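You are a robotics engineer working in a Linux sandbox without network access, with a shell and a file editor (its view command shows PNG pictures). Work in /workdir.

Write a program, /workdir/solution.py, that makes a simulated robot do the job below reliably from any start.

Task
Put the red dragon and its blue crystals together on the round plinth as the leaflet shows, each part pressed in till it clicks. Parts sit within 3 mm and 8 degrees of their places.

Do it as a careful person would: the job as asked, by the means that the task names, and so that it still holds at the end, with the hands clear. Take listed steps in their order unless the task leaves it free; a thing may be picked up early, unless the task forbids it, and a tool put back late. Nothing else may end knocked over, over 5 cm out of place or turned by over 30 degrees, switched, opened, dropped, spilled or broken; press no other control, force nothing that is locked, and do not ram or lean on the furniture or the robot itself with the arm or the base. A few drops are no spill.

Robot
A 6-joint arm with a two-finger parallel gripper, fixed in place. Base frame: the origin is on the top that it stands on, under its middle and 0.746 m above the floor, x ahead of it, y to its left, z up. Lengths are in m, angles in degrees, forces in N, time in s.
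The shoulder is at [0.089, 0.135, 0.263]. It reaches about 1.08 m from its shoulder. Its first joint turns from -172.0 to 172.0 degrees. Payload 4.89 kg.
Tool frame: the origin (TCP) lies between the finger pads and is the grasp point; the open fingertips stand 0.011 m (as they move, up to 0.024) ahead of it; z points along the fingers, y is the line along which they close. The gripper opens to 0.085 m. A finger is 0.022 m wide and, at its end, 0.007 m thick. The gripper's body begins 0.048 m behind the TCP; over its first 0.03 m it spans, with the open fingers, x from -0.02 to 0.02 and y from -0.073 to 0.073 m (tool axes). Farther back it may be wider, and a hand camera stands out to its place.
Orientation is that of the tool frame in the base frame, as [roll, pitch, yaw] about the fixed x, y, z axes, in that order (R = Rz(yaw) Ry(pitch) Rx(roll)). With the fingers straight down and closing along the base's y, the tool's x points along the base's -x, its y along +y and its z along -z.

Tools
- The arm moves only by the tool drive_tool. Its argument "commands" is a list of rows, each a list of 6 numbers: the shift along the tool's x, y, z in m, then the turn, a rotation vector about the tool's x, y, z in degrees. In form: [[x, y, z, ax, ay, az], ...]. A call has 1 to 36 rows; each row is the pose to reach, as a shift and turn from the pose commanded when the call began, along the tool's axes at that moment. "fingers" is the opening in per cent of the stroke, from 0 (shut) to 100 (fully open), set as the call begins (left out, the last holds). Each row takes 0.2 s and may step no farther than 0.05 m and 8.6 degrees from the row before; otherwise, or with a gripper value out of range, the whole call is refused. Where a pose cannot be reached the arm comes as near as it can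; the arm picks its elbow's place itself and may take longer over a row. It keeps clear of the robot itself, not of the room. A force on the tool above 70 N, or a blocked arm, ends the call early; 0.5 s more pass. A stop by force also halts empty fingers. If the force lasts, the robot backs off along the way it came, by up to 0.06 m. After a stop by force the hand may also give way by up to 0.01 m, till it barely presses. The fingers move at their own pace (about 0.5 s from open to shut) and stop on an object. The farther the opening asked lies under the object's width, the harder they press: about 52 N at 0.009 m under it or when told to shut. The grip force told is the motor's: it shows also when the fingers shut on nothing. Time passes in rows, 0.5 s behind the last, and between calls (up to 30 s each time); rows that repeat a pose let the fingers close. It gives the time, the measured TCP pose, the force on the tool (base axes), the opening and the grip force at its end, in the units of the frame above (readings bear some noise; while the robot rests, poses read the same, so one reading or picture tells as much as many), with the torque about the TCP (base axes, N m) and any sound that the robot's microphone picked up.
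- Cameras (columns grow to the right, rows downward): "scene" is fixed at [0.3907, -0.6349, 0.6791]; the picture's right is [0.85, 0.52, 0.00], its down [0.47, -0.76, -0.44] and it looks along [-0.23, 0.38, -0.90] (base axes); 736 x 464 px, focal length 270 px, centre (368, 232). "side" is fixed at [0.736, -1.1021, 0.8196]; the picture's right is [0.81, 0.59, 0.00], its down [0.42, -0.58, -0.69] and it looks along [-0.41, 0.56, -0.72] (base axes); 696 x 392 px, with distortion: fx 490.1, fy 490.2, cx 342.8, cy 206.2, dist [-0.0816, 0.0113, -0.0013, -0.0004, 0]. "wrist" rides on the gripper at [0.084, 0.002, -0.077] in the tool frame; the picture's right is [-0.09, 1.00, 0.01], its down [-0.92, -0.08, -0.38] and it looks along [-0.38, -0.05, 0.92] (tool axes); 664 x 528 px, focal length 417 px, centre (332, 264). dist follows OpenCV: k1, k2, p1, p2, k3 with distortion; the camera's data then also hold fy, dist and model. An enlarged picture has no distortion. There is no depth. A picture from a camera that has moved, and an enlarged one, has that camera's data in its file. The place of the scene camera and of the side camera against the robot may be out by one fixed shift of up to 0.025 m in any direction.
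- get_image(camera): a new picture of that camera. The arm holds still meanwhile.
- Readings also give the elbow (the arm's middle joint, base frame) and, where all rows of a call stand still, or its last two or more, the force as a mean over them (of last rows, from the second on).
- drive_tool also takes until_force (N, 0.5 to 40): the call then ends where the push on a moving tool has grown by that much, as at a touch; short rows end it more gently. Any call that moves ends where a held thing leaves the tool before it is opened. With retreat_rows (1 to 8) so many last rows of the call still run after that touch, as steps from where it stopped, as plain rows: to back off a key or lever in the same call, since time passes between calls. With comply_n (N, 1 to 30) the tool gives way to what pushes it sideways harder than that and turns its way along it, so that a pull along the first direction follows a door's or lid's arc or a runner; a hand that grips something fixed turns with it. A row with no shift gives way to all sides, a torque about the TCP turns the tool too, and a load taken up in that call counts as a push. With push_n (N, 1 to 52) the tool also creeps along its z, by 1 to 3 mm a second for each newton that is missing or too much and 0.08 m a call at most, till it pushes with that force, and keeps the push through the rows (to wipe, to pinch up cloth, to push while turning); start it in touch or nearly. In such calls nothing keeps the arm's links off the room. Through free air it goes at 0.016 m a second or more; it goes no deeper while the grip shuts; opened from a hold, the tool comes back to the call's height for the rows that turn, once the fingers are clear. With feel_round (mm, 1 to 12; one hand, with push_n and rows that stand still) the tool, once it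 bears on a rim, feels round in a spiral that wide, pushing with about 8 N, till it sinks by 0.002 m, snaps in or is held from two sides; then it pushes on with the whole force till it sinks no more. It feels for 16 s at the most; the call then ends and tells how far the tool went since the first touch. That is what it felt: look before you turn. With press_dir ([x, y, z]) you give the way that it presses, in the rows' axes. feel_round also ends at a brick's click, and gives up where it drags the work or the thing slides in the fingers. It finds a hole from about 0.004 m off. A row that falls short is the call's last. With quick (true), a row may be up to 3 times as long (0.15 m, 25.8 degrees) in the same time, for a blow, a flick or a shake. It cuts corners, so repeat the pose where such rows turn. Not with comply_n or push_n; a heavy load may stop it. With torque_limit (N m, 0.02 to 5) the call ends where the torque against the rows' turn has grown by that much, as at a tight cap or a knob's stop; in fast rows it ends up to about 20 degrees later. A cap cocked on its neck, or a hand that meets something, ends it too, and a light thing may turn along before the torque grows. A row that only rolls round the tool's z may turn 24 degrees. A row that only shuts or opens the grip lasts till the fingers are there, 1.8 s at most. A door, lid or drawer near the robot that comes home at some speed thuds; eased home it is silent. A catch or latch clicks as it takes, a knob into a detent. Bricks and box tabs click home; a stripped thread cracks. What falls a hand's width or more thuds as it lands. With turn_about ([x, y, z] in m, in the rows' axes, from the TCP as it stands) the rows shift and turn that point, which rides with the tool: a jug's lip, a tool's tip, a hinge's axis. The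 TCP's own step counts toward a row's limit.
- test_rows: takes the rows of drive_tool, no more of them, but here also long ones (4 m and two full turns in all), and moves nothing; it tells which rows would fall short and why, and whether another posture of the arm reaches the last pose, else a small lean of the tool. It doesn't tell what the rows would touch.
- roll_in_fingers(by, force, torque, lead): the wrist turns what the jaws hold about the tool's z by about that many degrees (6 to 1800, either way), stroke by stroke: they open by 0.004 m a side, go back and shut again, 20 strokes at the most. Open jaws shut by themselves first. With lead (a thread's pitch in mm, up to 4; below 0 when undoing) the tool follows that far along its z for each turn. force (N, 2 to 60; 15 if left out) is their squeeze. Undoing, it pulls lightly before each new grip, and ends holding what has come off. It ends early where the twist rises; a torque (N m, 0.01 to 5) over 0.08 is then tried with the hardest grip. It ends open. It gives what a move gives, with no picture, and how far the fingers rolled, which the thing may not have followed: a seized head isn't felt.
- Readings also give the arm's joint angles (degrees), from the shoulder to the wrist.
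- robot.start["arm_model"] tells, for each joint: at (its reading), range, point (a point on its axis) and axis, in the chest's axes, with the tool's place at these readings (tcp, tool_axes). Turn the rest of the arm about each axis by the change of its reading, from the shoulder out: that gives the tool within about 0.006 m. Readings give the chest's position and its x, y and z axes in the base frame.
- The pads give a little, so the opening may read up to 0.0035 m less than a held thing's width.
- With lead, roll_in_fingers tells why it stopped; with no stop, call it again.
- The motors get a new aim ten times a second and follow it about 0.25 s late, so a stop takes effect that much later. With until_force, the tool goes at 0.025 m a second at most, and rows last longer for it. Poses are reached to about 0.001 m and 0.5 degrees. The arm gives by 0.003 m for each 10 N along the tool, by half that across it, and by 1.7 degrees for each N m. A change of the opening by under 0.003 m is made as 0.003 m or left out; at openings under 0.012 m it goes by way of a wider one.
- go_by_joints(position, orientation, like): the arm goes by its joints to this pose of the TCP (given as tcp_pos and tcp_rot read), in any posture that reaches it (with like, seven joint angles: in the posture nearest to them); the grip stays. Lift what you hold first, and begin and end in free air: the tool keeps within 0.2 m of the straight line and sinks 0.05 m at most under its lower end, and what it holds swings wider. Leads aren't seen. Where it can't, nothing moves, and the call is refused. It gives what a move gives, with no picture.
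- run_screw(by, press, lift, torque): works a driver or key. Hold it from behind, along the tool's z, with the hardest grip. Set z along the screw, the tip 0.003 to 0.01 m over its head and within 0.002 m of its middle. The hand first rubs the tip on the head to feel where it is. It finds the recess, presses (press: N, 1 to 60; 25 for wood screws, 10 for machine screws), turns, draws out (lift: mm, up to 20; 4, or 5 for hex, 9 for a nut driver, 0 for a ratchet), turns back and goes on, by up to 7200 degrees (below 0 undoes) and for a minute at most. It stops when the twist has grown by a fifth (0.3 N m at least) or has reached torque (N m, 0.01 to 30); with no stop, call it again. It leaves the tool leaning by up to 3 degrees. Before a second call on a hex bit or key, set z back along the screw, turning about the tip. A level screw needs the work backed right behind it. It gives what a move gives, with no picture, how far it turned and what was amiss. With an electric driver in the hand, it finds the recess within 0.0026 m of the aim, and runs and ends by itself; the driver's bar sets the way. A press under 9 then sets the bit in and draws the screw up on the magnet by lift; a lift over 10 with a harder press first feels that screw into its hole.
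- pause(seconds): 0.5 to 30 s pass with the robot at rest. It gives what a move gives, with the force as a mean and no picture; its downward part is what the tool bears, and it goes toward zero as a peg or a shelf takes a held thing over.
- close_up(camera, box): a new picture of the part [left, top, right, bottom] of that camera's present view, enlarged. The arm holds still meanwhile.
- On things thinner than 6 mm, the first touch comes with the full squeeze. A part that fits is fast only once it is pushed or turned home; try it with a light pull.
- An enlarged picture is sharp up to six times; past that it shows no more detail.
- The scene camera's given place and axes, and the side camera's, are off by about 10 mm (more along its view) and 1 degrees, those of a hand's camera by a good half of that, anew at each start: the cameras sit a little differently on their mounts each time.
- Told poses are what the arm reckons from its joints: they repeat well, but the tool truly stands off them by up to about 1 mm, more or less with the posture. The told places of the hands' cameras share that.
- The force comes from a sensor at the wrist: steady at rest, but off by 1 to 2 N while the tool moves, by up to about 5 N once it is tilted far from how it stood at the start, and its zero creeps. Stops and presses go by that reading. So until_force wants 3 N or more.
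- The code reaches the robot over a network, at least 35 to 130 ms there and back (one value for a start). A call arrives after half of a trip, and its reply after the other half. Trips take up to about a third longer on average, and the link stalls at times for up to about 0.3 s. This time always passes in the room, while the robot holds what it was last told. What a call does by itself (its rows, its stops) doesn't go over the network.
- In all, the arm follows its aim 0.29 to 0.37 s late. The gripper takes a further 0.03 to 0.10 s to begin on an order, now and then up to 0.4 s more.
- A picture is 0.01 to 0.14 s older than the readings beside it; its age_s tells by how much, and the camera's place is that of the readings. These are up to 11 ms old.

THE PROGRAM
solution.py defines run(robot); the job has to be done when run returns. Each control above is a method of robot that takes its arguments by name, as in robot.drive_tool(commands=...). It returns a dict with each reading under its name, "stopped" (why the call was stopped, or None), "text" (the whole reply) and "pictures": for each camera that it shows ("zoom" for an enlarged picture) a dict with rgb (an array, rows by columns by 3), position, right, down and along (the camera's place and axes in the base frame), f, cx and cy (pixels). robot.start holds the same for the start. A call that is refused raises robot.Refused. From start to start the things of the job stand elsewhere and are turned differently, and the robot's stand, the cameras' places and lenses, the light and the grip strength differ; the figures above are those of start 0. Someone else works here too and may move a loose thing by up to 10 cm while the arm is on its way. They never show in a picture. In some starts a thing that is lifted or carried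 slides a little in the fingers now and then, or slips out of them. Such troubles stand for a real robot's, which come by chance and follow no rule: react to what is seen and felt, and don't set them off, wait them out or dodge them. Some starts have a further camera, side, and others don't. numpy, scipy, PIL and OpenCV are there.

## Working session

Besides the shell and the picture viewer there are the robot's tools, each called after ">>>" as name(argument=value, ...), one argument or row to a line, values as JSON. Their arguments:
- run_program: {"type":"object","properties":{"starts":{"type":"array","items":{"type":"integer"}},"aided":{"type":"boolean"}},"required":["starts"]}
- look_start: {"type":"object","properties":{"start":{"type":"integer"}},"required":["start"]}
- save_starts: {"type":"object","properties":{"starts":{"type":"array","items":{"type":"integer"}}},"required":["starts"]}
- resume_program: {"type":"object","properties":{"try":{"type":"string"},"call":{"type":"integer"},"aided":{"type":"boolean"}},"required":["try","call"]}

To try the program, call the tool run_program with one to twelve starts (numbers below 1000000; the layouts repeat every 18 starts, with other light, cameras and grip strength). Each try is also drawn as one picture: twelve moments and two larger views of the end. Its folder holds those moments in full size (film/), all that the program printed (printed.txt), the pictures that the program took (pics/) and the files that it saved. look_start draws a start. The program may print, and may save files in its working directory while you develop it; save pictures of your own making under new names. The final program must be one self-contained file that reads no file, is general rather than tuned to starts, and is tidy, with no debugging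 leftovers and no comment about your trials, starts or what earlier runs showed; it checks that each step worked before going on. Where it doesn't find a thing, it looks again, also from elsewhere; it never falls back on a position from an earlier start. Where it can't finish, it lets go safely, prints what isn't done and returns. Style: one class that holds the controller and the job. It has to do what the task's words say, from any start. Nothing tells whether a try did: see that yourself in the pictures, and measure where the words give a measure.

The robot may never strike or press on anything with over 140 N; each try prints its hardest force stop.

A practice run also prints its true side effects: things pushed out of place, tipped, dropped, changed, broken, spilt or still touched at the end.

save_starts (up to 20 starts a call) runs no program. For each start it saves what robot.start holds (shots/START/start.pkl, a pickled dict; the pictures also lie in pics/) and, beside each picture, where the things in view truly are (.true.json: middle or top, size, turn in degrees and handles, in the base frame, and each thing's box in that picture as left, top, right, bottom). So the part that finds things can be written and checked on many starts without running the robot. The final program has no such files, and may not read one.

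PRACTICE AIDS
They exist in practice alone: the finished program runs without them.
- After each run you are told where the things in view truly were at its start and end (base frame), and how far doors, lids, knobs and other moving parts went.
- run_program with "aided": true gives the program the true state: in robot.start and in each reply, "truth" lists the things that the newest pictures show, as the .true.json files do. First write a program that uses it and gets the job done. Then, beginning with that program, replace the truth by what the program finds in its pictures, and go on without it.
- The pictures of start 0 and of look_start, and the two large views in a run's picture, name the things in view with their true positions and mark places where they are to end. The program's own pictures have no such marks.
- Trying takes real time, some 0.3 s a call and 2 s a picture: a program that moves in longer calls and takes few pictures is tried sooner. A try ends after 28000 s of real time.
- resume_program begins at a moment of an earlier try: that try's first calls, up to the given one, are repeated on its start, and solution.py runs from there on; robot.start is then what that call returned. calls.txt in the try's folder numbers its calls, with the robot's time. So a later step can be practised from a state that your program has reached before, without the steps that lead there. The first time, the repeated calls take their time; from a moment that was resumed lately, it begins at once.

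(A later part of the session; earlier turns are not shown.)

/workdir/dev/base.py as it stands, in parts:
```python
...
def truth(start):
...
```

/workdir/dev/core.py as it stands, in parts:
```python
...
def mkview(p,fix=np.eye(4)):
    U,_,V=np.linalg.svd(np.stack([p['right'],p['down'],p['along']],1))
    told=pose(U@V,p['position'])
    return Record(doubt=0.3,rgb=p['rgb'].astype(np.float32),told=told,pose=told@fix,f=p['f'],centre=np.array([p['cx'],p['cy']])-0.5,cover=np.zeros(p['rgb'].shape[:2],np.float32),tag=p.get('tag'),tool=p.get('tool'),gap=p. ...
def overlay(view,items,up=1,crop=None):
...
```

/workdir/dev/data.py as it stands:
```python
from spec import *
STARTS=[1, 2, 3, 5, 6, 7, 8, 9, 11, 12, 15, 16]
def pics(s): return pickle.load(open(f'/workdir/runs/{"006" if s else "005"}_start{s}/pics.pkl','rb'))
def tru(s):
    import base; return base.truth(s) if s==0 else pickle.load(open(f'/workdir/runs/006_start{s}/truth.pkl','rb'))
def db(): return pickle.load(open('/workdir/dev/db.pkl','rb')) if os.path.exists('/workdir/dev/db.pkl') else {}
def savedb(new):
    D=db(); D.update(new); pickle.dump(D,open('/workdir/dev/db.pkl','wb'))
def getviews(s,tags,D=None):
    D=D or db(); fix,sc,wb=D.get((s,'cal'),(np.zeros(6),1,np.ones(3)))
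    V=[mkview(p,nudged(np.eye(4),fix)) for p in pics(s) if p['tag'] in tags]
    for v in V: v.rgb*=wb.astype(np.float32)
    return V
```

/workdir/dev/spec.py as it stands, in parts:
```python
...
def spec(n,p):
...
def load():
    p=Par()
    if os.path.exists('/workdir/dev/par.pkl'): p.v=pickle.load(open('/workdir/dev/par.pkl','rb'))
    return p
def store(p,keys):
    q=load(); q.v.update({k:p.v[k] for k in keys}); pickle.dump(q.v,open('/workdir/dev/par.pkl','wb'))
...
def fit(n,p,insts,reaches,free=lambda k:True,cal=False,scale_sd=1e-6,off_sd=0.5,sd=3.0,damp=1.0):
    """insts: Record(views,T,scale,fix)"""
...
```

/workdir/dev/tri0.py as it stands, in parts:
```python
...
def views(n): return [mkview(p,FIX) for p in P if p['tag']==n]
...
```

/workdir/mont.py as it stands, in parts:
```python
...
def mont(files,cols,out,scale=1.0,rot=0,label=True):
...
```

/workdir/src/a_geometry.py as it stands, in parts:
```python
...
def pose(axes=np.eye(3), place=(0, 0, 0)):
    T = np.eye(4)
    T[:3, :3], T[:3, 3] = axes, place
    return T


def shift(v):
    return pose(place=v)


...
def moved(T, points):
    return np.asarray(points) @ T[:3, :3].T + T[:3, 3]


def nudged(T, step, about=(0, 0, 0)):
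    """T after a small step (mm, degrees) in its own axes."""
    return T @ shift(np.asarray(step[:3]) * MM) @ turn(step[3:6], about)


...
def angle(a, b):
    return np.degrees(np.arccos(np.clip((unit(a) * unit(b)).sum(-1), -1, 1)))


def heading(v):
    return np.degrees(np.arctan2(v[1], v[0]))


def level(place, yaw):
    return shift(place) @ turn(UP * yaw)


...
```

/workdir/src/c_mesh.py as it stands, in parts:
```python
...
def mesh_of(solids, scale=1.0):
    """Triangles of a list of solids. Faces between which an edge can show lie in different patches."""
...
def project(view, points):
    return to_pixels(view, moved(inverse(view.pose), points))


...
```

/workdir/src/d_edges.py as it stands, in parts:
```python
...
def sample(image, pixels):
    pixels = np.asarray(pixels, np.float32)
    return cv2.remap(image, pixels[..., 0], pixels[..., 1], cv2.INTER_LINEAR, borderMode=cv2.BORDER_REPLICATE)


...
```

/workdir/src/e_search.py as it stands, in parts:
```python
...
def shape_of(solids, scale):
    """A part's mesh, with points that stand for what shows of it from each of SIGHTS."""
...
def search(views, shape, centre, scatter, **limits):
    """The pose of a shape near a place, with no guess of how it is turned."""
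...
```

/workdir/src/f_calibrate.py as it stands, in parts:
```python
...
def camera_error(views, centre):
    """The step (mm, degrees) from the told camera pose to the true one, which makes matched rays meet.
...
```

```bash
cd /workdir && cat dev/spec.py
```

```text
from core import *
ONE,BOTH=(1,),(1,-1)
class Par:
    def __init__(s): s.v={}; s.init={}; s.used=[]
    def __call__(s,n,x):
        if n not in s.v: s.v[n]=float(x)
        s.init[n]=float(x); s.used.append(n); return s.v[n]
    def f(s,n,rows): return [[s(f'{n}.{i}.{j}',x) if type(x) is float else (x[0] if type(x) is tuple else x) for j,x in enumerate(r)] for i,r in enumerate(rows)]
def peg(p):
    h=p('peg.h',3.75);L=p('peg.L',9.6);c=p('peg.c',1.5);t=p('peg.t',2.4)
    return ('block',GREY,ONE,[[0,0,-L,t,t],[0,0,c-L,h,h],[0,0,0,h,h]])
def hole(x,y,z,hx,hy): return [[x,y,z-0.5,hx,hy],[x,y,z+0.02,hx,hy]]
def spec(n,p):
    if n=='plinth':
        z=p('pl.z',27);a=p('pl.a',48.8);b=p('pl.b',61.5);r=p('pl.r',85.5);h=p('pl.h',16);c=p('pl.c',0.8)
        return [('disc',BLACK,ONE,[[0,0,0,89],[0,0,p('pl.h1',4),89],[0,0,p('pl.h2',8),r],[0,0,h,r]]),
          ('block',GREY,ONE,[[0,0,h,a,b],[0,0,z,a,b]]),
          ('block',HOLE,ONE,hole(0,p('pl.by',8),z,p('pl.bx',27.9),p('pl.bh',41.8))),
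          ('block',HOLE,ONE,hole(p('pl.cx',35),p('pl.cy',-48.8),z,p('pl.ch',11.1),p('pl.ch',11.1))),
          ('block',VAGUE,BOTH,[[60,0,h,11.5,55],[58,0,z+1.5,10,53]]),
          ('block',VAGUE,ONE,[[0,71,h,38,8],[0,71,z-2,36,6]]),('block',VAGUE,ONE,[[0,-71,h,38,8],[0,-71,z-2,36,6]])]
    if n=='crystal':
        h=p('cr.h',10.8);h0=p('cr.h0',9.8);h1=p('cr.h1',9.8);r=p('cr.r',5.5);d=p('cr.d',5.5);d1=p('cr.d1',7);d2=p('cr.d2',7.8);r2=p('cr.r2',3);z1=p('cr.z1',30);z2=p('cr.z2',35)
        side=lambda x,y:[[x*d,y*d,17,r2],[x*d1,y*d1,z1,r2],[x*d2,y*d2,z2,0.1]]
        return [('block',GREY,ONE,[[0,0,0,h0,h0],[0,0,p('cr.za',1),h,h],[0,0,p('cr.zb',16),h,h],[0,0,p('cr.zc',18),h1,h1]]),
          ('cone',BLUE,ONE,[[0,0,17,r],[0,0,p('cr.z3',42),r],[0,0,p('cr.z4',50),0.1]]),
          ('cone',BLUE,BOTH,side(1,0)),('cone',BLUE,ONE,side(0,1)),('cone',BLUE,ONE,side(0,-1))]
    if n=='neck':
        y=p('ne.y',-6);z=p('ne.z',46);hh=p('hole.h',4)
        return [peg(p),('stack',RED,ONE,p.f('ne.s',[[0,0,0,12.],[0,-0.5,(z*.25,),11.],[0,-3.,(z*.5,),10.3],[0,-5.5,(z*.75,),9.8],[0,(y,),(z,),9.5]])),
          ('block',HOLE,ONE,hole(0,y,z,hh,hh))]+\
          [('ball',YELLOW,ONE,p.f(f'ne.p{k}',[[0,-7.5-k*1.4,13.6+8.2*k,(p('ne.rx',7),),(p('ne.ry',3.5),),(p('ne.rz',4),)]])) for k in range(4)]+\
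          [('cone',IVORY,ONE,p.f(f'ne.k{k}',[[0,9.5-1.6*k,8.+7.8*k,(p('ne.kr',1.9),)],[0,14.5-1.6*k,10.+7.8*k,(0.2,)]])) for k in range(5)]
    if n=='head':
        return [peg(p),('stack',RED,ONE,p.f('he.c',[[0,0,0,8.8],[0,0.,10,8.8]])),('ball',RED,ONE,p.f('he.b',[[0,-3.5,14.,10.5,13.,10.5]])),
          ('tube',RED,ONE,p.f('he.s',[[0,-8,16.,8.,8.],[0,-25,15.,6.5,6.5],[0,-41.,13.6,4.6,4.6]])),('ball',RED,ONE,p.f('he.n',[[0,-41.,13.6,4.6,3.8,4.2]])),
          ('tube',YELLOW,ONE,p.f('he.j',[[0,-7,6.5,5.5,4.],[0,-22,5.,4.8,3.5],[0,-37.,3.7,3.8,2.8]])),
          ('tube',IVORY,BOTH,p.f('he.h',[[5.,1.,21.5,3.2],[7.,10.,26.,2.4],[10.,18.3,38.,0.4]])),
          ('cone',IVORY,BOTH,p.f('he.k',[[9.,3.4,12.2,1.7],[11.2,10.6,13.5,(0.2,)]])),
          ('ball',YELLOW,BOTH,p.f('he.e',[[8.3,-14.2,18.5,2.1,2.1,2.1]])),('ball',RED,BOTH,p.f('he.w',[[6.8,-13.6,21.3,2.7,4.6,1.6]]))]+\
          [('cone',IVORY,BOTH,p.f(f'he.t{k}',[[4.2,y,10.5,1.],[4.4,y,6.7,(0.2,)]])) for k,y in enumerate([-39.4,-35.3,-29.7,-23.7])]
    if n=='tail':
        return [peg(p),('stack',RED,ONE,p.f('ta.c',[[0,0,0,9.5],[0.5,1.,14.,8.5]])),
          ('tube',RED,ONE,p.f('ta.s',[[1.,1.5,13.,8.8],[3.,8.,22.5,8.],[4.,20.,26.,7.],[6.,35.,26.,6.],[12.,50.,26.5,5.],[23.,60.,30.,4.],[34.,63.,39.,3.],[38.8,60.,51.,2.]])),
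          ('cone',IVORY,ONE,p.f('ta.t',[[38.8,60.,50.,1.5],[39.8,59.,55.,3.3],[42.,56.,66.,(0.1,)]]))]+\
          [('cone',IVORY,ONE,p.f(f'ta.k{k}',[[x-1,y-1,z-5,(p('ta.kr',1.6),)],[x,y,z,(0.2,)]])) for k,(x,y,z) in enumerate([[5.7,7.7,31.7],[5.8,16.8,33.8],[5.7,27.,34.3],[7.8,37.3,33.4],[11.4,47.2,32.9]])]
    if n in('wing','wing2'):
        K=[12.9,0.3,66.5];tips=np.array([[64,3.6,97.6],[105.3,8.5,68],[97.7,11.2,26.6],[55.6,7.8,8.9],[7,2,13]])
        mid=[[76,5.8,77.5],[88,8.6,46.],[68,8.4,25.5],[29,4.5,19.5]]
        out=[peg(p),('stack',RED,ONE,p.f('wi.c',[[0,0,0,8.8],[0.5,0.,9.,8.]])),('tube',RED,ONE,p.f('wi.a',[[0.5,0.,7,7.3],[4.5,0.,37,6.8],[12.9,0.3,66,5.8]])),
          ('ball',RED,ONE,p.f('wi.k',[K+[7.,7.,7.]])),('cone',IVORY,ONE,p.f('wi.w',[[12.,0.,71,2.],[10.9,-1.3,79.,(0.2,)]]))]
        kk=out[3][3][0][:3]; ring=[kk]
        for k in range(5):
            t=p.f(f'wi.t{k}',[list(map(float,tips[k]))])[0]; ring.append(t)
            if k<4:
                m=(np.array(kk)+t)/2+[p(f'wi.m{k}{j}',[0,0,2][j]) for j in range(3)]
                out.append(('tube',RED,ONE,[kk+[p(f'wi.r{k}0',3)],list(m)+[p(f'wi.r{k}1',2.3)],t+[p(f'wi.r{k}2',1)]]))
                a,b,c=tips[k],np.array(mid[k]),tips[k+1]
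                ring+=p.f(f'wi.e{k}',[list(map(float,a*(1-u)*(1-2*u)+4*u*(1-u)*b+c*u*(2*u-1))) for u in (0.25,0.5,0.75)])
        out.append(('sheet',SKIN,ONE,ring))
        return [(a,b,(-1,) if n=='wing' else ONE,d) for a,b,c,d in out]
    if n=='body':
        a=p('bo.a',27.5);b=p('bo.b',41.2);c=p('bo.c',1);c2=p('bo.c2',1);hh=p('hole.h',4)
        ny,nz,wx,wy,wz,ty,tz=p('bo.ny',-29.1),p('bo.nz',73),p('bo.wx',14),p('bo.wy',-1.9),p('bo.wz',68.6),p('bo.ty',34.5),p('bo.tz',58.6)
        return [('block',GREY,ONE,[[0,0,0,a-c,b-c],[0,0,p('bo.z1',1.2),a,b],[0,0,p('bo.z2',8),a,b],[0,0,p('bo.z3',9.5),a-c2,b-c2]]),
          ('tube',RED,ONE,p.f('bo.t',[[0,-45.,46.,7.,7.],[0,-38,45.,14.,14.],[0,-20,45.5,18.,18.],[0,2,43.,17.,17.],[0,24,41.,15.5,15.5],[0,40,39.,11.,11.],[0,47.,38.,6.,6.]])),
          ('stack',RED,ONE,p.f('bo.n',[[0,-28.,50,13.],[0,(ny,),(nz,),11.8]])),('stack',RED,BOTH,p.f('bo.w',[[9.,-1.9,46,8.8],[12.,-1.9,58,8.8],[(wx,),(wy,),(wz,),8.2]])),
          ('stack',RED,ONE,p.f('bo.s',[[0,34.5,43,10.],[0,(ty,),(tz,),9.2]])),
          ('block',HOLE,ONE,hole(0,ny,nz,hh,hh)),('block',HOLE,BOTH,hole(wx,wy,wz,hh,hh)),('block',HOLE,ONE,hole(0,ty,tz,hh,hh)),
          ('tube',RED,BOTH,p.f('bo.f',[[14.,-24.,44.,8.5],[18.,-17.5,32.,7.],[19.5,-20.,20.,5.5],[20.,-27.,12.,4.5]])),
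          ('tube',RED,BOTH,p.f('bo.h',[[13.,31.,35.,10.],[18.,17.,29.,8.],[20.,15.,20.,6.],[20.5,25.,12.,4.5]])),
          ('ball',RED,BOTH,p.f('bo.p',[[20.,-29.5,12.,5.5,7.,3.3]])),('ball',RED,BOTH,p.f('bo.q',[[20.5,24.,12.,5.5,7.,3.3]])),
          ('cone',IVORY,ONE,p.f('bo.k1',[[0,11.,58.,2.],[0,13.,63.5,(0.2,)]])),('cone',IVORY,ONE,p.f('bo.k2',[[0,17.5,57.,2.],[0,20.,63.5,(0.2,)]]))]+\
          [('ball',YELLOW,ONE,p.f(f'bo.y{k}',[[0,y,z,10.,4.,3.]])) for k,(y,z) in enumerate([(-45.,42.),(-39.5,36.),(-29.,30.),(-5.,27.5),(5.,27.5)])]
def load():
    p=Par()
    if os.path.exists('/workdir/dev/par.pkl'): p.v=pickle.load(open('/workdir/dev/par.pkl','rb'))
    return p
def store(p,keys):
    q=load(); q.v.update({k:p.v[k] for k in keys}); pickle.dump(q.v,open('/workdir/dev/par.pkl','wb'))
def shape_jac(mesh,e,dV):
    def bary(f):
        t=mesh.points[mesh.faces[f]]; n=unit(np.cross(t[:,1]-t[:,0],t[:,2]-t[:,0]))
        s=np.linalg.solve(np.stack([t[:,1]-t[:,0],t[:,2]-t[:,0],n],2),(e.points-t[:,0])[...,None])[...,0]
        w=np.c_[1-s[:,0]-s[:,1],s[:,:2]].clip(0,1); w/=w.sum(1,keepdims=True)
        return np.einsum('nk,nkdp->ndp',w,dV[mesh.faces[f]]),n,abs(s[:,2])
    A,nA,_=bary(e.faces[:,0]); B,nB,dB=bary(np.where(e.faces[:,1]<0,e.faces[:,0],e.faces[:,1]))
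    t=np.cross(nA,nB); c=(e.faces[:,1]>=0)&(dB<0.3*MM)&(length(t)>0.25)&(e.colours!=HOLE).all(1)
    if c.any():
        M=np.stack([nA,nB,unit(t)],1)[c]; r=np.stack([np.einsum('nd,ndp->np',nA[c],A[c]),np.einsum('nd,ndp->np',nB[c],B[c]),0*A[c][:,0]],1)
        A[c]=np.linalg.solve(M,r)
    return A
def fit(n,p,insts,reaches,free=lambda k:True,cal=False,scale_sd=1e-6,off_sd=0.5,sd=3.0,damp=1.0):
    """insts: Record(views,T,scale,fix)"""
    p.used=[]; spec(n,p); keys=[k for k in dict.fromkeys(p.used) if free(k)]; K=len(keys)
    for I in insts:
        for v in I.views:
            if not hasattr(v,'off'): v.off=np.zeros(2)
        if not hasattr(I,'s0'): I.s0=I.scale
    for reach in reaches:
        mesh=mesh_of(spec(n,p)); dV=np.zeros(mesh.points.shape+(K,))
        for j,k in enumerate(keys):
            p.v[k]+=1e-5; dV[...,j]=(mesh_of(spec(n,p)).points-mesh.points)/1e-5; p.v[k]-=1e-5
        N=K+sum(13+2*len(I.views) for I in insts); H=np.zeros((N,N)); g=np.zeros(N); o=K; stats=[]
        H[range(K),range(K)]+=1/sd**2+damp/reach**2*30; g[:K]+=[(p.init[k]-p.v[k])/sd**2 for k in keys]
        for I in insts:
            I.o=o; m=Record(**vars(mesh)); m.points=mesh.points*I.scale
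            pr=np.r_[[1e-2]*6,1/(scale_sd*100)**2,(1/np.array([5,5,5,.6,.6,.6])**2 if cal else [1e9]*6)]
            if n=='plinth': pr[3:5]=1e9
            H[range(o,o+13),range(o,o+13)]+=pr; g[o+6]+=(I.s0/I.scale-1)*100*pr[6]
            if cal: g[o+7:o+13]-=I.fix*pr[7:]
            st=[]
            for vi,v in enumerate(I.views):
                oo=o+13+2*vi; H[[oo,oo+1],[oo,oo+1]]+=1/off_sd**2; g[oo:oo+2]-=v.off/off_sd**2
                v.pose=nudged(v.told,I.fix+np.r_[v.off,0,0,0,0]); e=visible_edges(v,m,I.T,1500)
                if len(e.points)<10: continue
                u=project(v,moved(I.T,e.points)); rp=max(2.5,reach*MM/e.pixel); tgt,w=match_edges(v,e,u,rp); r=((tgt-u)*e.normals).sum(1)
                def f(x):
                    vv=Record(f=v.f,centre=v.centre,pose=nudged(v.told,I.fix+x[7:13]+np.r_[v.off+x[13:],0,0,0,0]))
                    return (project(vv,moved(nudged(I.T,x[:6]),e.points*(1+x[6]/100)))*e.normals).sum(1)
                J=np.stack([(f(d*1e-3)-f(d*0))/1e-3 for d in np.eye(15)],1)
                G=np.stack([((project(v,moved(I.T,e.points+d*1e-6))-u)*e.normals).sum(1)/1e-6 for d in np.eye(3)],1)
                J=np.c_[np.einsum('nd,ndp->np',G,shape_jac(m,e,dV*I.scale)),J] if K else J
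                W=w/(1+(r/(0.25*rp))**2)*0.2; idx=np.r_[0:K,o:o+13,oo,oo+1]
                H[np.ix_(idx,idx)]+=J.T@(J*W[:,None]); g[idx]+=J.T@(W*r); st.append([np.median(abs(r[w>0.3]))*e.pixel*1000 if (w>0.3).any() else 1,np.mean((w>0.2)&(abs(r)<1.5))])
            I.stat=np.mean(st,0); o+=13+2*len(I.views)
        x=np.linalg.solve(H,g)
        for j,k in enumerate(keys): p.v[k]+=x[j]
        for I in insts:
            o=I.o; I.T=nudged(I.T,x[o:o+6]); I.scale*=1+x[o+6]/100; I.fix=I.fix+x[o+7:o+13]
            for vi,v in enumerate(I.views): v.off=v.off+x[o+13+2*vi:][:2]; v.pose=nudged(v.told,I.fix+np.r_[v.off,0,0,0,0])
    print(n,'median mm, inliers',np.mean([I.stat for I in insts],0))
    return keys
```

View /workdir/runs/007_start14/film.png

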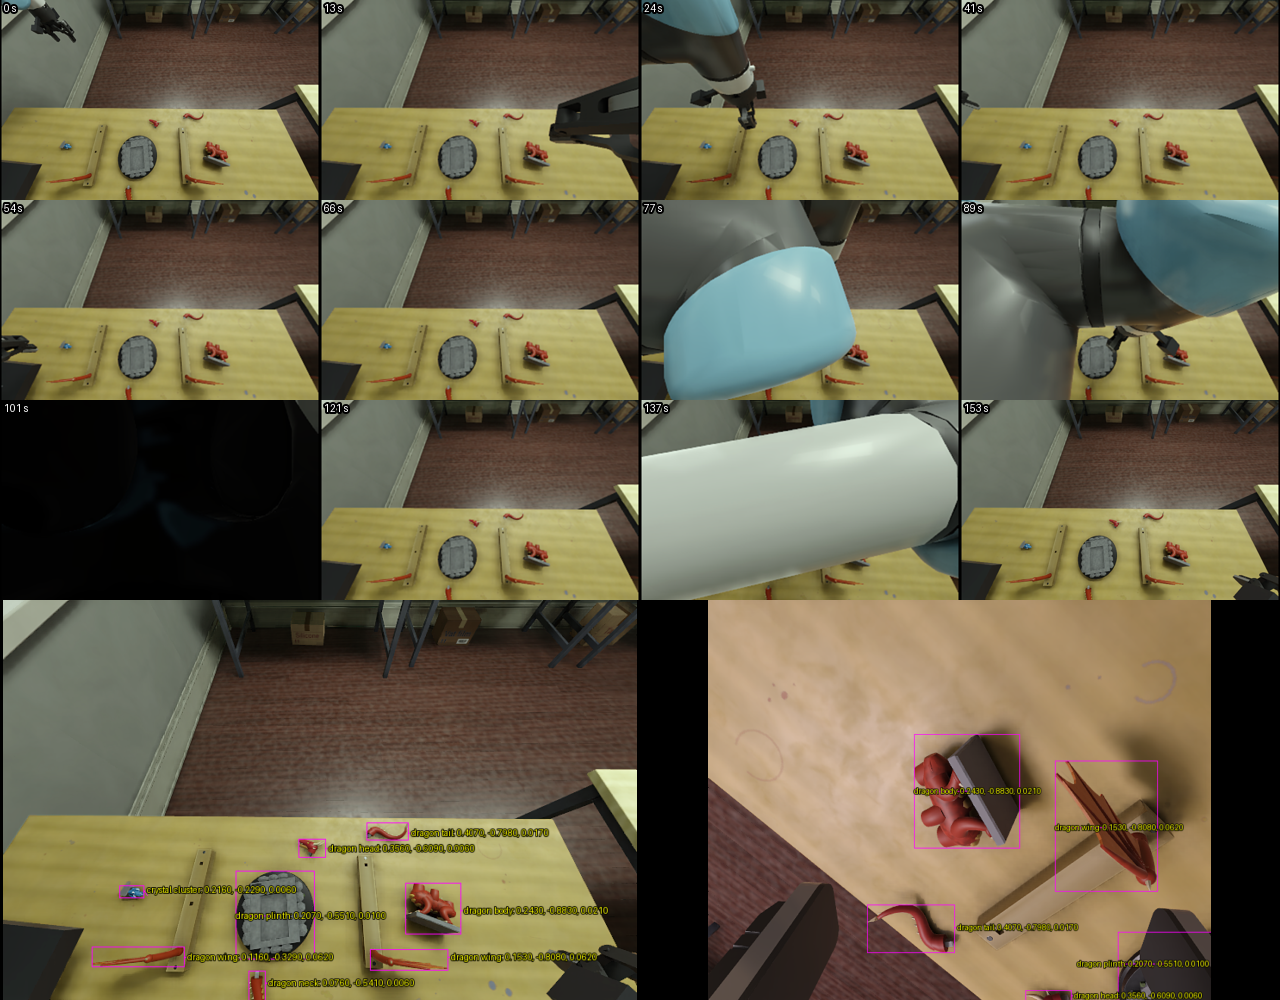

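```bash
cd /workdir && cat dev/t1.py dev/fit0.py dev/fitcal.py; ls runs/007_start14 runs/007_start14/film; cat runs/007_start14/calls.txt | head -70 | cut -c1-200; python3 -c "
import pickle
t=pickle.load(open('runs/007_start14/truth.pkl','rb'))
for k,v in t.items(): print(k,v)
"
```

```text
from data import *
D=db()
for s in STARTS:
    t=tru(s)['plinth']; V=[mkview(q) for q in pics(s) if q['tag'] in('plinth','over')]; t0=time.time()
    x,P=camera_error(V,np.array(t['centre'][:2]+[0.02]))
    print(s,x.round(2),D[s,'cal'][0].round(2),len(P),round((np.median(P[:,2])-t['foot_top_z'][0])*1000/t['size'][0]*.178,1),camera_error.x[6:].std().round(2),round(time.time()-t0,1))
from spec import *
from tri0 import *
POSE=pickle.load(open('pose0.pkl','rb')); p=Par(); fix=np.array([-0.66,1.68,-0.63,-0.285,0.042,0.043]); ims=[]
POSE['wing']=POSE['wing']@turn([0,0,180]); out={}
for n in ['plinth','crystal','neck','head','tail','wing','body']:
    I=Record(views=views(n),T=POSE[n],scale=1.0,fix=fix)
    if n!='tail': fit(n,p,[I],[4,3,2],free=lambda k:False)
    keys=fit(n,p,[I],[4,3,3,2,2,2,1.5,1.5,1,1,1,.6,.6,.4,.4],cal=n=='plinth',off_sd=0.2 if n=='plinth' else 1,free=lambda k:not k.startswith('peg') or n=='neck')
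    fix=I.fix; print(fix,np.array([v.off for v in I.views]).T.round(2)); store(p,keys); out[n]=I.T
    ims+=[overlay(v,[(mesh_of(spec(n,p)),I.T)],crop=440) for v in (I.views[1],I.views[4 if n!='wing' else 3])]
pickle.dump(out,open('pose0b.pkl','wb')); mont(ims,4,'../v/a.png')
from data import *
p=load()
for k in list(p.v):
    if k.startswith('pl.'): del p.v[k]
p.v['pl.h']=18.5
Is=[]
for s in STARTS:
    t=tru(s)['plinth']; I=Record(views=[mkview(q) for q in pics(s) if q['tag'] in('plinth','over')],T=level(t['centre'][:2]+[t['foot_top_z'][0]],t['yaw']),scale=t['size'][0]/0.178,fix=np.zeros(6)); Is.append(I)
fit('plinth',p,Is,[12,8,6,4,3],free=lambda k:False,cal=True,scale_sd=0.002,off_sd=0.2)
keys=fit('plinth',p,Is,[3,2,2,1,1,1],cal=True,scale_sd=0.002,off_sd=0.2,damp=0.1)
store(p,keys); print({k:round(p.v[k],2) for k in keys}); D={}
for s,I in zip(STARTS,Is):
    t=tru(s)['plinth']; c=np.array([np.median(sample(v.rgb,project(v,moved(I.T,np.random.uniform([-.02,-.03,.027],[.02,.04,.027],(1,200,3))))),(0,1)) for v in I.views if v.tag=='plinth']); wb=np.median(c.mean(1,keepdims=True)/c,0)
    print(s,I.fix.round(2),round(I.scale*178,2),t['size'][0],(I.T[:3,3]*1000-np.array(t['centre'][:2]+[t['foot_top_z'][0]])*1000).round(1),I.stat.round(2),np.std([v.off for v in I.views]).round(2),wb.round(2))
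    D[s,'cal']=(I.fix,I.scale,wb); D[s,'plinth']=I.T
savedb(D)
mont([overlay(v,[(mesh_of(spec('plinth',p),I.scale),I.T)],crop=700) for I in Is[:1] for v in I.views[3:5]],2,'../v/a.png')
runs/007_start14:
calls.txt
film
film.png
pics
pics.pkl
printed.txt
solution.py
truth.pkl

runs/007_start14/film:
00_0s.png
01_13s.png
02_24s.png
03_41s.png
04_54s.png
05_66s.png
06_77s.png
07_89s.png
08_101s.png
09_121s.png
10_137s.png
11_153s.png
1 2.2 s go_by_joints
2 3.1 s drive_tool
3 3.2 s get_image
4 4.7 s go_by_joints
5 5.7 s drive_tool
6 5.7 s get_image
7 7.3 s go_by_joints
8 8.2 s drive_tool
9 8.3 s get_image
10 9.4 s go_by_joints
11 10.3 s drive_tool
12 10.4 s get_image
13 13.3 s drive_tool
14 15.7 s go_by_joints
15 16.6 s drive_tool
16 16.7 s close_up
17 18.5 s go_by_joints
18 19.4 s drive_tool
19 19.4 s close_up
20 21.1 s go_by_joints
21 22.0 s drive_tool
22 22.1 s close_up
23 24.4 s go_by_joints
24 25.3 s drive_tool
25 25.4 s close_up
26 27.0 s go_by_joints
27 27.9 s drive_tool
28 28.0 s close_up
29 29.6 s go_by_joints
30 30.6 s drive_tool
31 30.7 s close_up
32 32.8 s go_by_joints
33 33.8 s drive_tool
34 33.8 s close_up
35 35.4 s go_by_joints
36 36.4 s drive_tool
37 36.4 s close_up
38 37.9 s go_by_joints
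39 38.8 s drive_tool
40 38.9 s close_up
41 41.2 s go_by_joints
42 42.1 s drive_tool
43 42.2 s close_up
44 45.5 s drive_tool
45 48.6 s drive_tool
46 49.5 s drive_tool
47 49.5 s close_up
48 52.1 s drive_tool
49 54.1 s go_by_joints
50 55.1 s drive_tool
51 55.1 s close_up
52 58.1 s drive_tool
53 59.0 s drive_tool
54 59.1 s close_up
55 61.9 s drive_tool
56 62.8 s drive_tool
57 62.9 s close_up
58 65.8 s drive_tool
59 68.2 s go_by_joints
60 69.1 s drive_tool
61 69.2 s close_up
62 71.7 s go_by_joints
63 72.6 s drive_tool
64 72.7 s close_up
65 75.0 s go_by_joints
66 76.9 s drive_tool
67 76.9 s close_up
68 79.5 s go_by_joints
69 80.4 s drive_tool
70 80.6 s close_up
plinth {'name': 'dragon plinth', 'centre': [0.207, -0.551, 0.01], 'size': [0.167, 0.167, 0.028], 'yaw': 103.0, 'tilt': 0, 'foot_top_z': [-0.004, 0.023]}
crystal {'name': 'crystal cluster', 'centre': [0.216, -0.229, 0.006], 'size': [0.02, 0.02, 0.047], 'yaw': 83.0, 'tilt': 89, 'foot_top_z': [-0.004, 0.016]}
body {'name': 'dragon body', 'centre': [0.243, -0.883, 0.021], 'size': [0.055, 0.093, 0.071], 'yaw': -17.0, 'tilt': 99, 'foot_top_z': [-0.012, 0.053]}
tail {'name': 'dragon tail', 'centre': [0.407, -0.798, 0.017], 'size': [0.049, 0.076, 0.081], 'yaw': -143.0, 'tilt': 84, 'foot_top_z': [-0.019, 0.053]}
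wing {'name': 'dragon wing', 'centre': [0.153, -0.808, 0.062], 'size': [0.112, 0.02, 0.107], 'yaw': 94.0, 'tilt': 2, 'foot_top_z': [0.006, 0.117]}
wing2 {'name': 'dragon wing', 'centre': [0.116, -0.329, 0.062], 'size': [0.112, 0.02, 0.107], 'yaw': 94.0, 'tilt': 2, 'foot_top_z': [0.007, 0.117]}
neck {'name': 'dragon neck', 'centre': [0.076, -0.541, 0.006], 'size': [0.023, 0.028, 0.053], 'yaw': -95.0, 'tilt': 92, 'foot_top_z': [-0.008, 0.02]}
head {'name': 'dragon head', 'centre': [0.356, -0.609, 0.006], 'size': [0.023, 0.063, 0.047], 'yaw': 123.0, 'tilt': 74, 'foot_top_z': [-0.018, 0.029]}
```

```bash
cd /workdir/dev && cat > data.py <<'E'
from spec import *
import functools
S6=[1, 2, 3, 5, 6, 7, 8, 9, 11, 12, 15, 16]; S7=[4,10,13,14,17,18]; STARTS=S7+S6
def folder(s): return f'/workdir/runs/{"006" if s in S6 else "007" if s in S7 else "005"}_start{s}'
@functools.lru_cache(2)
def pics(s): return pickle.load(open(folder(s)+'/pics.pkl','rb'))
def tru(s): return pickle.load(open(folder(s or 18)+'/truth.pkl','rb'))
def db(): return pickle.load(open('/workdir/dev/db.pkl','rb')) if os.path.exists('/workdir/dev/db.pkl') else {}
def savedb(new):
    D=db(); D.update(new); pickle.dump(D,open('/workdir/dev/db.pkl','wb'))
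def getviews(s,tags,D=None):
    D=D or db(); fix,sc,wb=D.get((s,'cal'),(np.zeros(6),1,np.ones(3)))
    V=[mkview(p,nudged(np.eye(4),fix)) for p in pics(s) if p['tag'] in tags]
    for v in V: v.rgb*=wb.astype(np.float32)
    return V
E
cat > fitcal.py <<'E'
from data import *
p=load()
Is=[]
for s in STARTS:
    t=tru(s)['plinth']; V=[mkview(q) for q in pics(s) if q['tag'] in(('plinth','over') if s in S6 else ('plinth',))]
    x,P=camera_error(V,np.array(t['centre'][:2]+[0.02])); sc=t['size'][0]/0.178
    I=Record(views=[v for v in V if v.tag=='plinth'],T=level(t['centre'][:2]+[np.median(P[:,2])-0.0255*sc],t['yaw']),scale=sc,fix=x); Is.append(I)
fit('plinth',p,Is,[4,3,2],free=lambda k:False,scale_sd=0.002,off_sd=0.2)
keys=fit('plinth',p,Is,[3,2,2,1,1,1,.6,.6],scale_sd=0.002,off_sd=0.2,damp=0.1)
store(p,keys); print({k:round(float(p.v[k]),2) for k in keys}); D={}
for s,I in zip(STARTS,Is):
    t=tru(s)['plinth']; c=np.array([np.median(sample(v.rgb,project(v,moved(I.T,np.random.uniform([-.02,-.03,.027],[.02,.04,.027],(1,200,3))))),(0,1)) for v in I.views if v.tag=='plinth']); wb=np.median(c.mean(1,keepdims=True)/c,0)
    print(s,I.fix.round(2),round(I.scale*178,2),t['size'][0],(I.T[:3,3]*1000-np.array(t['centre'][:2]+[t['foot_top_z'][0]])*1000).round(1),round(heading(I.T[:3,0])-t['yaw'],1),I.stat.round(2),np.std([v.off for v in I.views]).round(2),wb.round(2))
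    D[s,'cal']=(I.fix,I.scale,wb); D[s,'plinth']=I.T
savedb(D)
mont([overlay(v,[(mesh_of(spec('plinth',p),I.scale),I.T)],crop=700) for I in Is[:1] for v in I.views[2:6]],2,'../v/a.png')
E
time python3 fitcal.py
```

```text
plinth median mm, inliers [0.2005 0.8382]
plinth median mm, inliers [0.1437 0.919 ]
{'pl.z': 25.56, 'pl.a': 52.26, 'pl.b': 65.02, 'pl.r': 87.04, 'pl.h': 16.36, 'pl.c': 0.8, 'pl.h1': -0.5, 'pl.h2': 9.94, 'pl.by': 8.42, 'pl.bx': 29.97, 'pl.bh': 44.63, 'pl.cx': 37.73, 'pl.cy': -51.33, 'pl.ch': 11.06}
4 [-0.2   2.62  5.61 -0.21  0.45  0.22] 164.52 0.165 [-0.6 -0.8  2.1] 0.0 [0.15 0.92] 0.1 [1.05 0.95 1.  ]
10 [ 3.09 -2.44 -1.33  0.19  0.19 -0.18] 171.2 0.171 [-0.2 -0.9  2.6] -0.2 [0.15 0.89] 0.14 [1.06 0.96 0.99]
13 [ 4.67  6.9  -2.01 -0.01  0.22 -0.39] 181.35 0.182 [0.2 0.2 1.8] -0.3 [0.14 0.9 ] 0.14 [1.05 0.99 0.97]
14 [ 0.68  3.48 15.32  0.31  0.02  0.05] 167.17 0.167 [ 0.1 -0.1  1.9] -0.2 [0.13 0.91] 0.12 [1.03 0.97 1.01]
17 [ 3.68  2.9  -3.19  0.22 -0.4   0.17] 169.26 0.17 [-0.6 -0.4  1.7] -0.5 [0.15 0.91] 0.1 [0.98 0.97 1.06]
18 [ 6.01 -1.6  -6.47  0.1   0.21  0.04] 177.41 0.178 [-0.1  0.3  2.4] -0.4 [0.14 0.92] 0.09 [0.98 1.01 1.01]
1 [-1.95  0.68 -1.26  0.48  0.14  0.37] 160.7 0.161 [ 1.1 -0.3  2.3] 0.3 [0.16 0.92] 0.11 [1.02 1.   0.98]
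2 [ 9.24  2.76  4.66 -0.07  0.18 -0.1 ] 165.35 0.165 [ 0.8 -0.3  2.2] 0.2 [0.13 0.91] 0.12 [0.95 1.03 1.01]
3 [ 2.71 -4.89 -9.26 -0.09 -0.21 -0.39] 162.42 0.163 [-0.2  0.2  1.2] -0.3 [0.13 0.94] 0.13 [0.97 1.01 1.03]
5 [ 0.36  4.99 -3.43 -0.26 -0.58  0.18] 160.88 0.161 [-0.2  0.1  1.7] 0.4 [0.14 0.94] 0.09 [1.   0.97 1.03]
6 [-3.4   0.83  2.71 -0.28 -0.44  0.19] 184.04 0.184 [ 0.1 -0.1  2.5] -0.1 [0.13 0.94] 0.07 [0.98 1.05 0.97]
7 [ 2.09  0.59 -0.68 -0.04  0.37  0.32] 161.19 0.161 [-0.2  0.3  1.7] -0.4 [0.13 0.91] 0.12 [0.96 1.01 1.03]
8 [ 6.67 -0.56  3.71 -0.3  -0.09 -0.58] 181.11 0.181 [-0.1 -0.3  1.9] 0.1 [0.12 0.92] 0.08 [0.95 1.03 1.02]
9 [-1.62 -0.48  3.81 -0.54  0.44 -0.13] 181.77 0.182 [-0.8  0.1  2.3] -0.3 [0.16 0.91] 0.13 [1.08 1.01 0.92]
11 [  6.58   1.1  -12.77   0.18  -0.19   0.21] 164.41 0.165 [0.4 0.9 1.1] 0.5 [0.18 0.96] 0.09 [1.03 0.95 1.03]
12 [ 2.58  0.93  1.96 -0.31 -0.59 -0.7 ] 176.78 0.177 [0.6 0.3 3.4] -0.3 [0.17 0.91] 0.13 [0.99 1.   1.01]
15 [-3.96  0.91 -1.91 -0.36 -0.25  0.08] 176.59 0.177 [-0.4  0.   1.2] 0.2 [0.15 0.92] 0.1 [0.94 1.02 1.04]
16 [-0.5   2.95 -3.43  0.27  0.39  0.68] 173.59 0.174 [-0.6 -0.8  1.3] -0.1 [0.14 0.93] 0.06 [0.93 0.98 1.11]
real	0m42.682s
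user	0m53.966s
sys	0m2.455s
```

View /workdir/v/a.png

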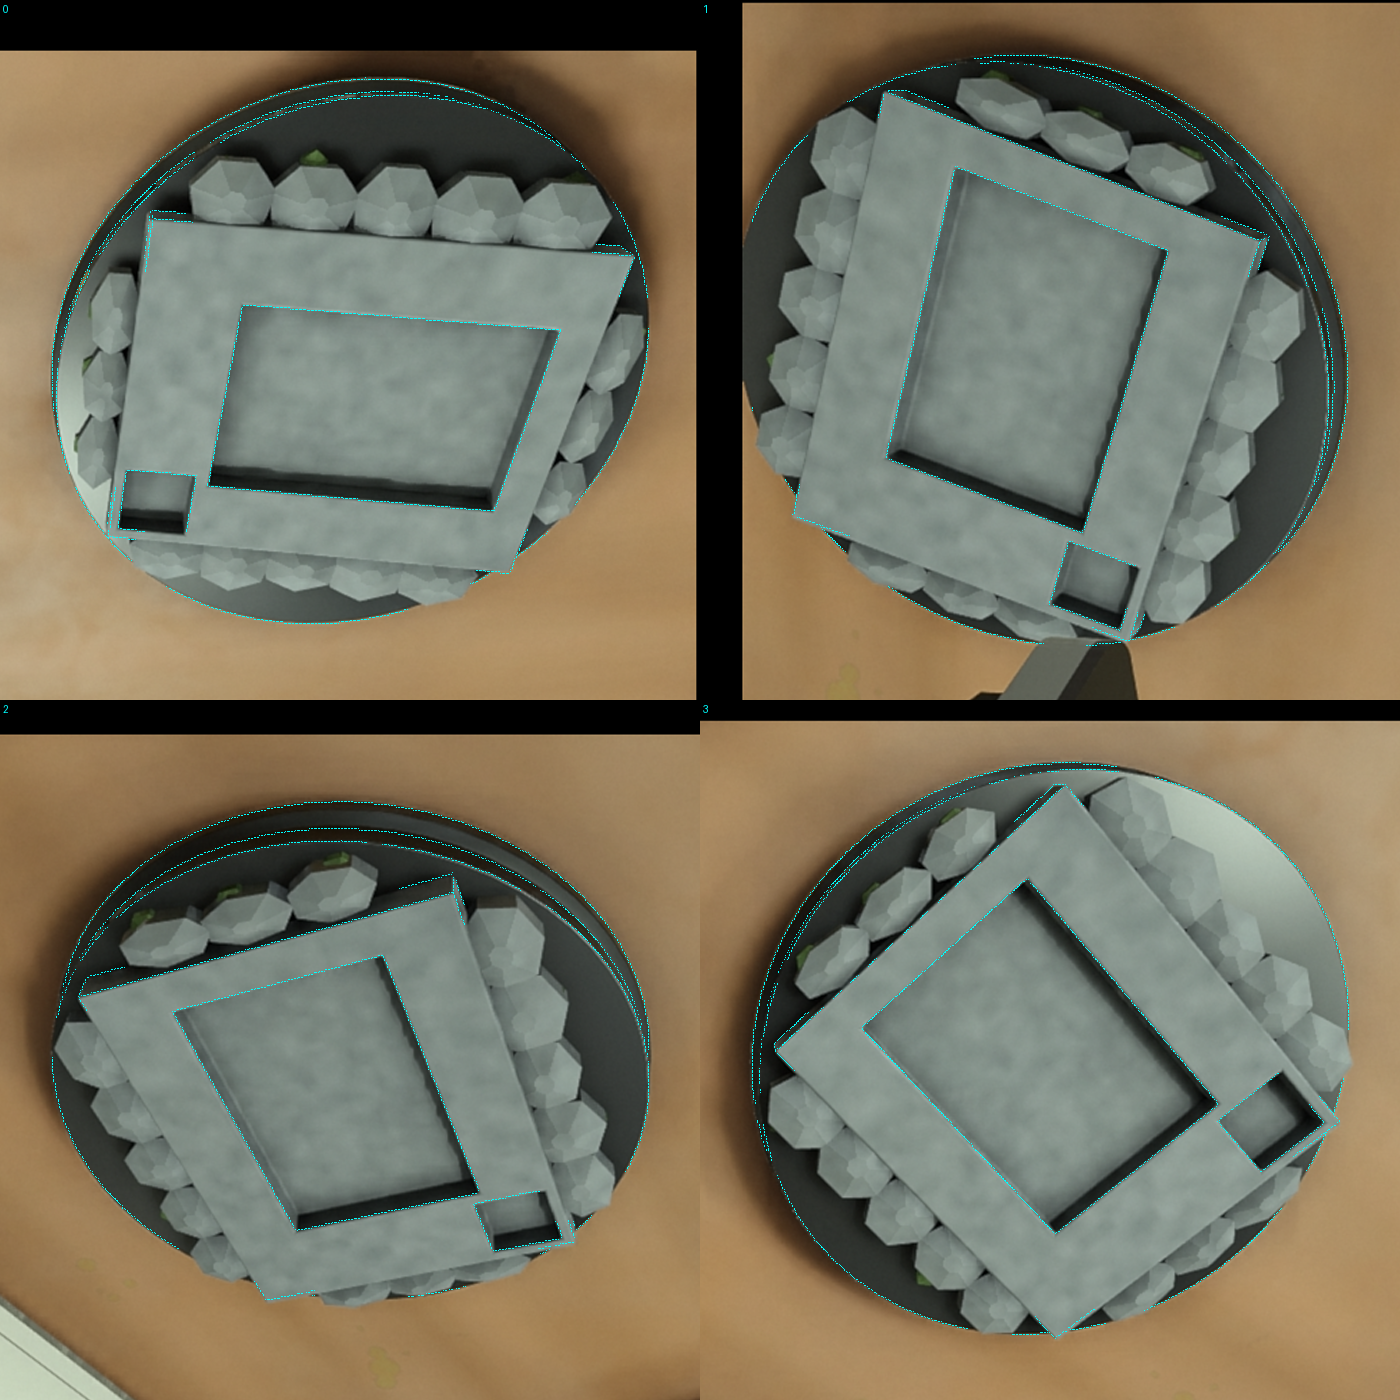

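```bash
cd /workdir/dev && cat > t2.py <<'E'
from data import *
p=load(); D=db()
if p.v['pl.z']<26:
    for k in ('pl.z','pl.h','pl.h1','pl.h2'): p.v[k]+=1.95
    store(p,['pl.z','pl.h','pl.h1','pl.h2'])
    for s in STARTS: D[s,'plinth']=D[s,'plinth']@shift([0,0,-1.95*MM*D[s,'cal'][1]])
    savedb(D)
n=sys.argv[1]; ims=[]; new={}
for s in STARTS:
    V=getviews(s,[n],D)
    if not V: continue
    t=tru(s)[n]; t0=time.time(); sh=shape_of(spec(n,p),D[s,'cal'][1]*(1.04 if len(sys.argv)>2 else 1)); t1=time.time()
    r=search(V,sh,np.array(t['centre']),0.006)
    print(n,s,len(V),round(r.share,2),round(angle(r.pose[:3,2],UP)),t['tilt'],((moved(r.pose,sh.middle)-t['centre'])*1000).round(1),round(t1-t0,1),round(time.time()-t1,1),flush=True)
    ims.append(overlay(V[0],[(sh.mesh,r.pose)],crop=260)); new[s,n]=r.pose
savedb(new); mont(ims,6,f'../v/{n}.png')
E
export OMP_NUM_THREADS=1 OPENBLAS_NUM_THREADS=1; python3 t2.py crystal x > /tmp/a.txt; (python3 t2.py neck x; python3 t2.py head x) > /tmp/b.txt & (python3 t2.py tail x; python3 t2.py body x) > /tmp/c.txt; wait; cat /tmp/a.txt /tmp/b.txt /tmp/c.txt
```

```text
crystal 4 3 0.56 87 89 [ 0.  -0.6  0. ] 0.1 1.5
crystal 10 4 0.56 89 89 [-0.2 -0.4 -0.4] 0.1 1.9
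crystal 13 4 0.53 89 89 [ 0.3 -0.2 -1.6] 0.1 2.0
crystal 14 4 0.59 90 89 [ 0.2 -0.1 -0.7] 0.1 1.9
crystal 17 4 0.5 90 89 [ 0.3  0.  -0.4] 0.1 2.0
crystal 18 4 0.49 90 89 [ 0.  -0.1 -0.9] 0.1 2.0
crystal 1 3 0.57 88 89 [ 1.  -0.4 -0.7] 0.1 1.6
crystal 2 2 0.55 88 89 [-0.2 -1.  -1.3] 0.1 1.0
crystal 3 2 0.57 83 89 [-1.2  0.7 -2.7] 0.1 0.9
crystal 5 3 0.6 91 89 [-0.2 -0.1 -1.4] 0.1 1.5
crystal 6 3 0.52 88 89 [ 0.  -0.4 -0.5] 0.1 1.5
crystal 7 3 0.63 90 89 [-0.3  0.2 -0.3] 0.1 1.5
crystal 8 2 0.58 84 89 [-0.4 -0.7 -0.7] 0.1 1.0
crystal 9 2 0.46 91 89 [-0.4  0.2 -0.4] 0.1 0.9
crystal 12 3 0.51 89 89 [0.2 0.5 0.3] 0.1 1.4
crystal 15 1 0.76 89 89 [ -6.9   6.  -12.7] 0.1 0.5
crystal 16 3 0.58 89 89 [-0.4 -1.3 -1.7] 0.1 1.4
neck 4 4 0.51 95 95 [-0.7 -1.3  0.3] 0.2 1.9
neck 10 4 0.5 96 95 [-0.1 -0.2  0.6] 0.2 2.0
neck 13 4 0.43 92 92 [-0.1 -1.   0.1] 0.2 2.0
neck 14 4 0.5 94 92 [-0.2  1.3 -0.7] 0.2 2.0
neck 17 4 0.56 96 95 [-1.3 -0.  -1.1] 0.2 2.0
neck 18 4 0.49 108 107 [-0.5  0.3 -0.2] 0.2 1.8
neck 1 3 0.53 94 95 [ 1.4 -2.1  0.2] 0.2 1.5
neck 2 3 0.48 95 95 [-1.   0.6 -0.3] 0.2 1.5
neck 3 3 0.5 96 95 [ 0.   0.1 -1.7] 0.2 1.4
neck 5 3 0.52 94 92 [ 0.6 -0.1 -0.7] 0.2 1.4
neck 6 3 0.44 108 107 [-1.1  0.6 -1.2] 0.2 1.4
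neck 7 3 0.51 91 92 [-1.1 -0.6  0. ] 0.2 1.4
neck 8 3 0.49 96 95 [ 0.3 -0.4 -0.8] 0.2 1.5
neck 9 3 0.44 95 95 [-1.6  0.9 -0.2] 0.2 1.4
neck 11 2 0.46 95 95 [ 0.9  1.4 -1.6] 0.2 1.0
neck 12 3 0.5 92 92 [ 0.7 -0.5  1. ] 0.2 1.5
neck 15 2 0.45 95 95 [ 0.2  1.2 -1.1] 0.2 1.0
neck 16 3 0.52 93 92 [-0.  -0.8 -1.4] 0.2 1.5
head 4 3 0.57 74 74 [-0.6 -0.2  0.3] 0.2 1.5
head 10 4 0.54 74 74 [-0.1 -1.6  0.1] 0.2 1.9
head 13 4 0.53 74 74 [-0.4  0.6 -0.1] 0.2 2.0
head 14 4 0.58 73 74 [ 0.8  0.7 -1. ] 0.2 2.1
head 17 4 0.54 74 74 [-1.   0.2 -0.8] 0.2 2.0
head 18 4 0.55 74 74 [-0.1 -0.4 -0.6] 0.2 2.0
head 1 3 0.52 99 99 [ 0.9 -0.4  0. ] 0.2 1.5
head 2 3 0.56 74 74 [-0.   0.3 -0.8] 0.2 1.5
head 3 3 0.59 76 76 [-0.7 -0.1 -1.5] 0.2 1.5
head 5 3 0.59 99 99 [ 0.2  0.  -0.9] 0.2 1.5
head 6 3 0.5 99 99 [ 0.3  0.2 -1.2] 0.2 1.5
head 7 3 0.59 99 99 [-1.1 -0.3 -0.9] 0.2 1.5
head 8 2 0.52 73 74 [ 0.2 -1.8 -0.4] 0.2 1.0
head 9 3 0.55 74 74 [-0.5 -0.2 -1.1] 0.2 1.4
head 11 3 0.57 74 74 [ 1.2  0.8 -1.6] 0.2 1.4
head 12 3 0.58 74 74 [-0.1  0.6 -0.3] 0.2 1.4
head 15 2 0.57 74 74 [-0.9  0.6 -1.2] 0.2 0.9
head 16 3 0.52 74 74 [-0.  -0.5 -0.5] 0.2 1.4
tail 4 4 0.49 89 84 [-1.4  0.3 -0.6] 0.1 1.6
tail 10 4 0.52 88 84 [-1.2 -0.3 -1.5] 0.1 1.7
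tail 13 4 0.42 88 84 [ 1.  -0.5 -1.1] 0.1 1.7
tail 14 4 0.51 88 84 [ 0.1  0.5 -1.9] 0.1 1.8
tail 17 4 0.51 87 84 [ 0.6  0.4 -2. ] 0.1 1.6
tail 18 4 0.49 87 84 [ 1.1  0.1 -1.4] 0.1 1.7
tail 1 3 0.55 130 126 [ 0.4 -1.   0.3] 0.1 1.3
tail 2 3 0.52 94 89 [-0.5 -0.6 -1.5] 0.1 1.3
tail 3 3 0.57 130 126 [-1.4  0.2 -2.2] 0.1 1.4
tail 5 3 0.59 88 84 [-0.6 -0.8 -1.6] 0.1 1.3
tail 6 3 0.52 67 68 [ 1.  -2.4 -1.2] 0.1 1.3
tail 7 1 0.75 115 116 [-6.4  4.7 -7.7] 0.1 0.5
tail 8 3 0.51 88 84 [ 0.2 -1.5 -1.3] 0.1 1.3
tail 9 3 0.54 133 129 [-0.1  0.8 -1.3] 0.1 1.4
tail 11 3 0.53 120 120 [ 0.9  4.  -1.1] 0.1 1.3
tail 12 3 0.53 132 129 [ 1.5 -0.4 -0.5] 0.1 1.4
tail 15 3 0.44 88 84 [-1.3  0.5 -2.2] 0.1 1.3
tail 16 3 0.47 89 84 [-0.8 -0.5 -2.3] 0.1 1.3
body 4 4 0.4 100 99 [-0.2  0.2 -0.7] 0.5 2.2
body 10 4 0.39 100 99 [-0.3  0.2 -1. ] 0.5 2.2
body 13 4 0.36 100 99 [ 0.5 -0.3 -1.6] 0.4 2.2
body 14 4 0.45 100 99 [ 0.2  1.2 -1.9] 0.5 2.3
body 17 4 0.42 99 99 [-0.5 -1.1 -1.4] 0.5 2.2
body 18 4 0.4 99 98 [-0.6 -1.2 -1.5] 0.5 2.2
body 1 3 0.44 100 99 [ 0.6  0.5 -0.5] 0.5 1.6
body 2 3 0.37 98 99 [-0.9 -1.1 -1.7] 0.5 1.7
body 3 3 0.41 99 99 [ 1.2  1.1 -3.1] 0.5 1.6
body 5 3 0.47 100 99 [-0.7 -0.8 -2. ] 0.5 1.7
body 6 3 0.41 99 99 [-1.4  0.1 -2.3] 0.5 1.6
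body 7 2 0.52 100 99 [-0.9 -0.9 -0.8] 0.5 1.1
body 8 3 0.35 99 99 [ 0.5 -2.1 -1.4] 0.5 1.6
body 9 3 0.36 97 99 [-2.  -0.1 -2. ] 0.4 1.6
body 11 3 0.43 100 99 [ 0.8  0.7 -1.9] 0.5 1.6
body 12 3 0.43 99 99 [ 0.7  0.8 -1.3] 0.5 1.6
body 15 3 0.41 100 99 [ 0.3  1.8 -2. ] 0.4 1.5
body 16 3 0.4 99 99 [ 0.2 -1.2 -1.2] 0.4 1.6
```

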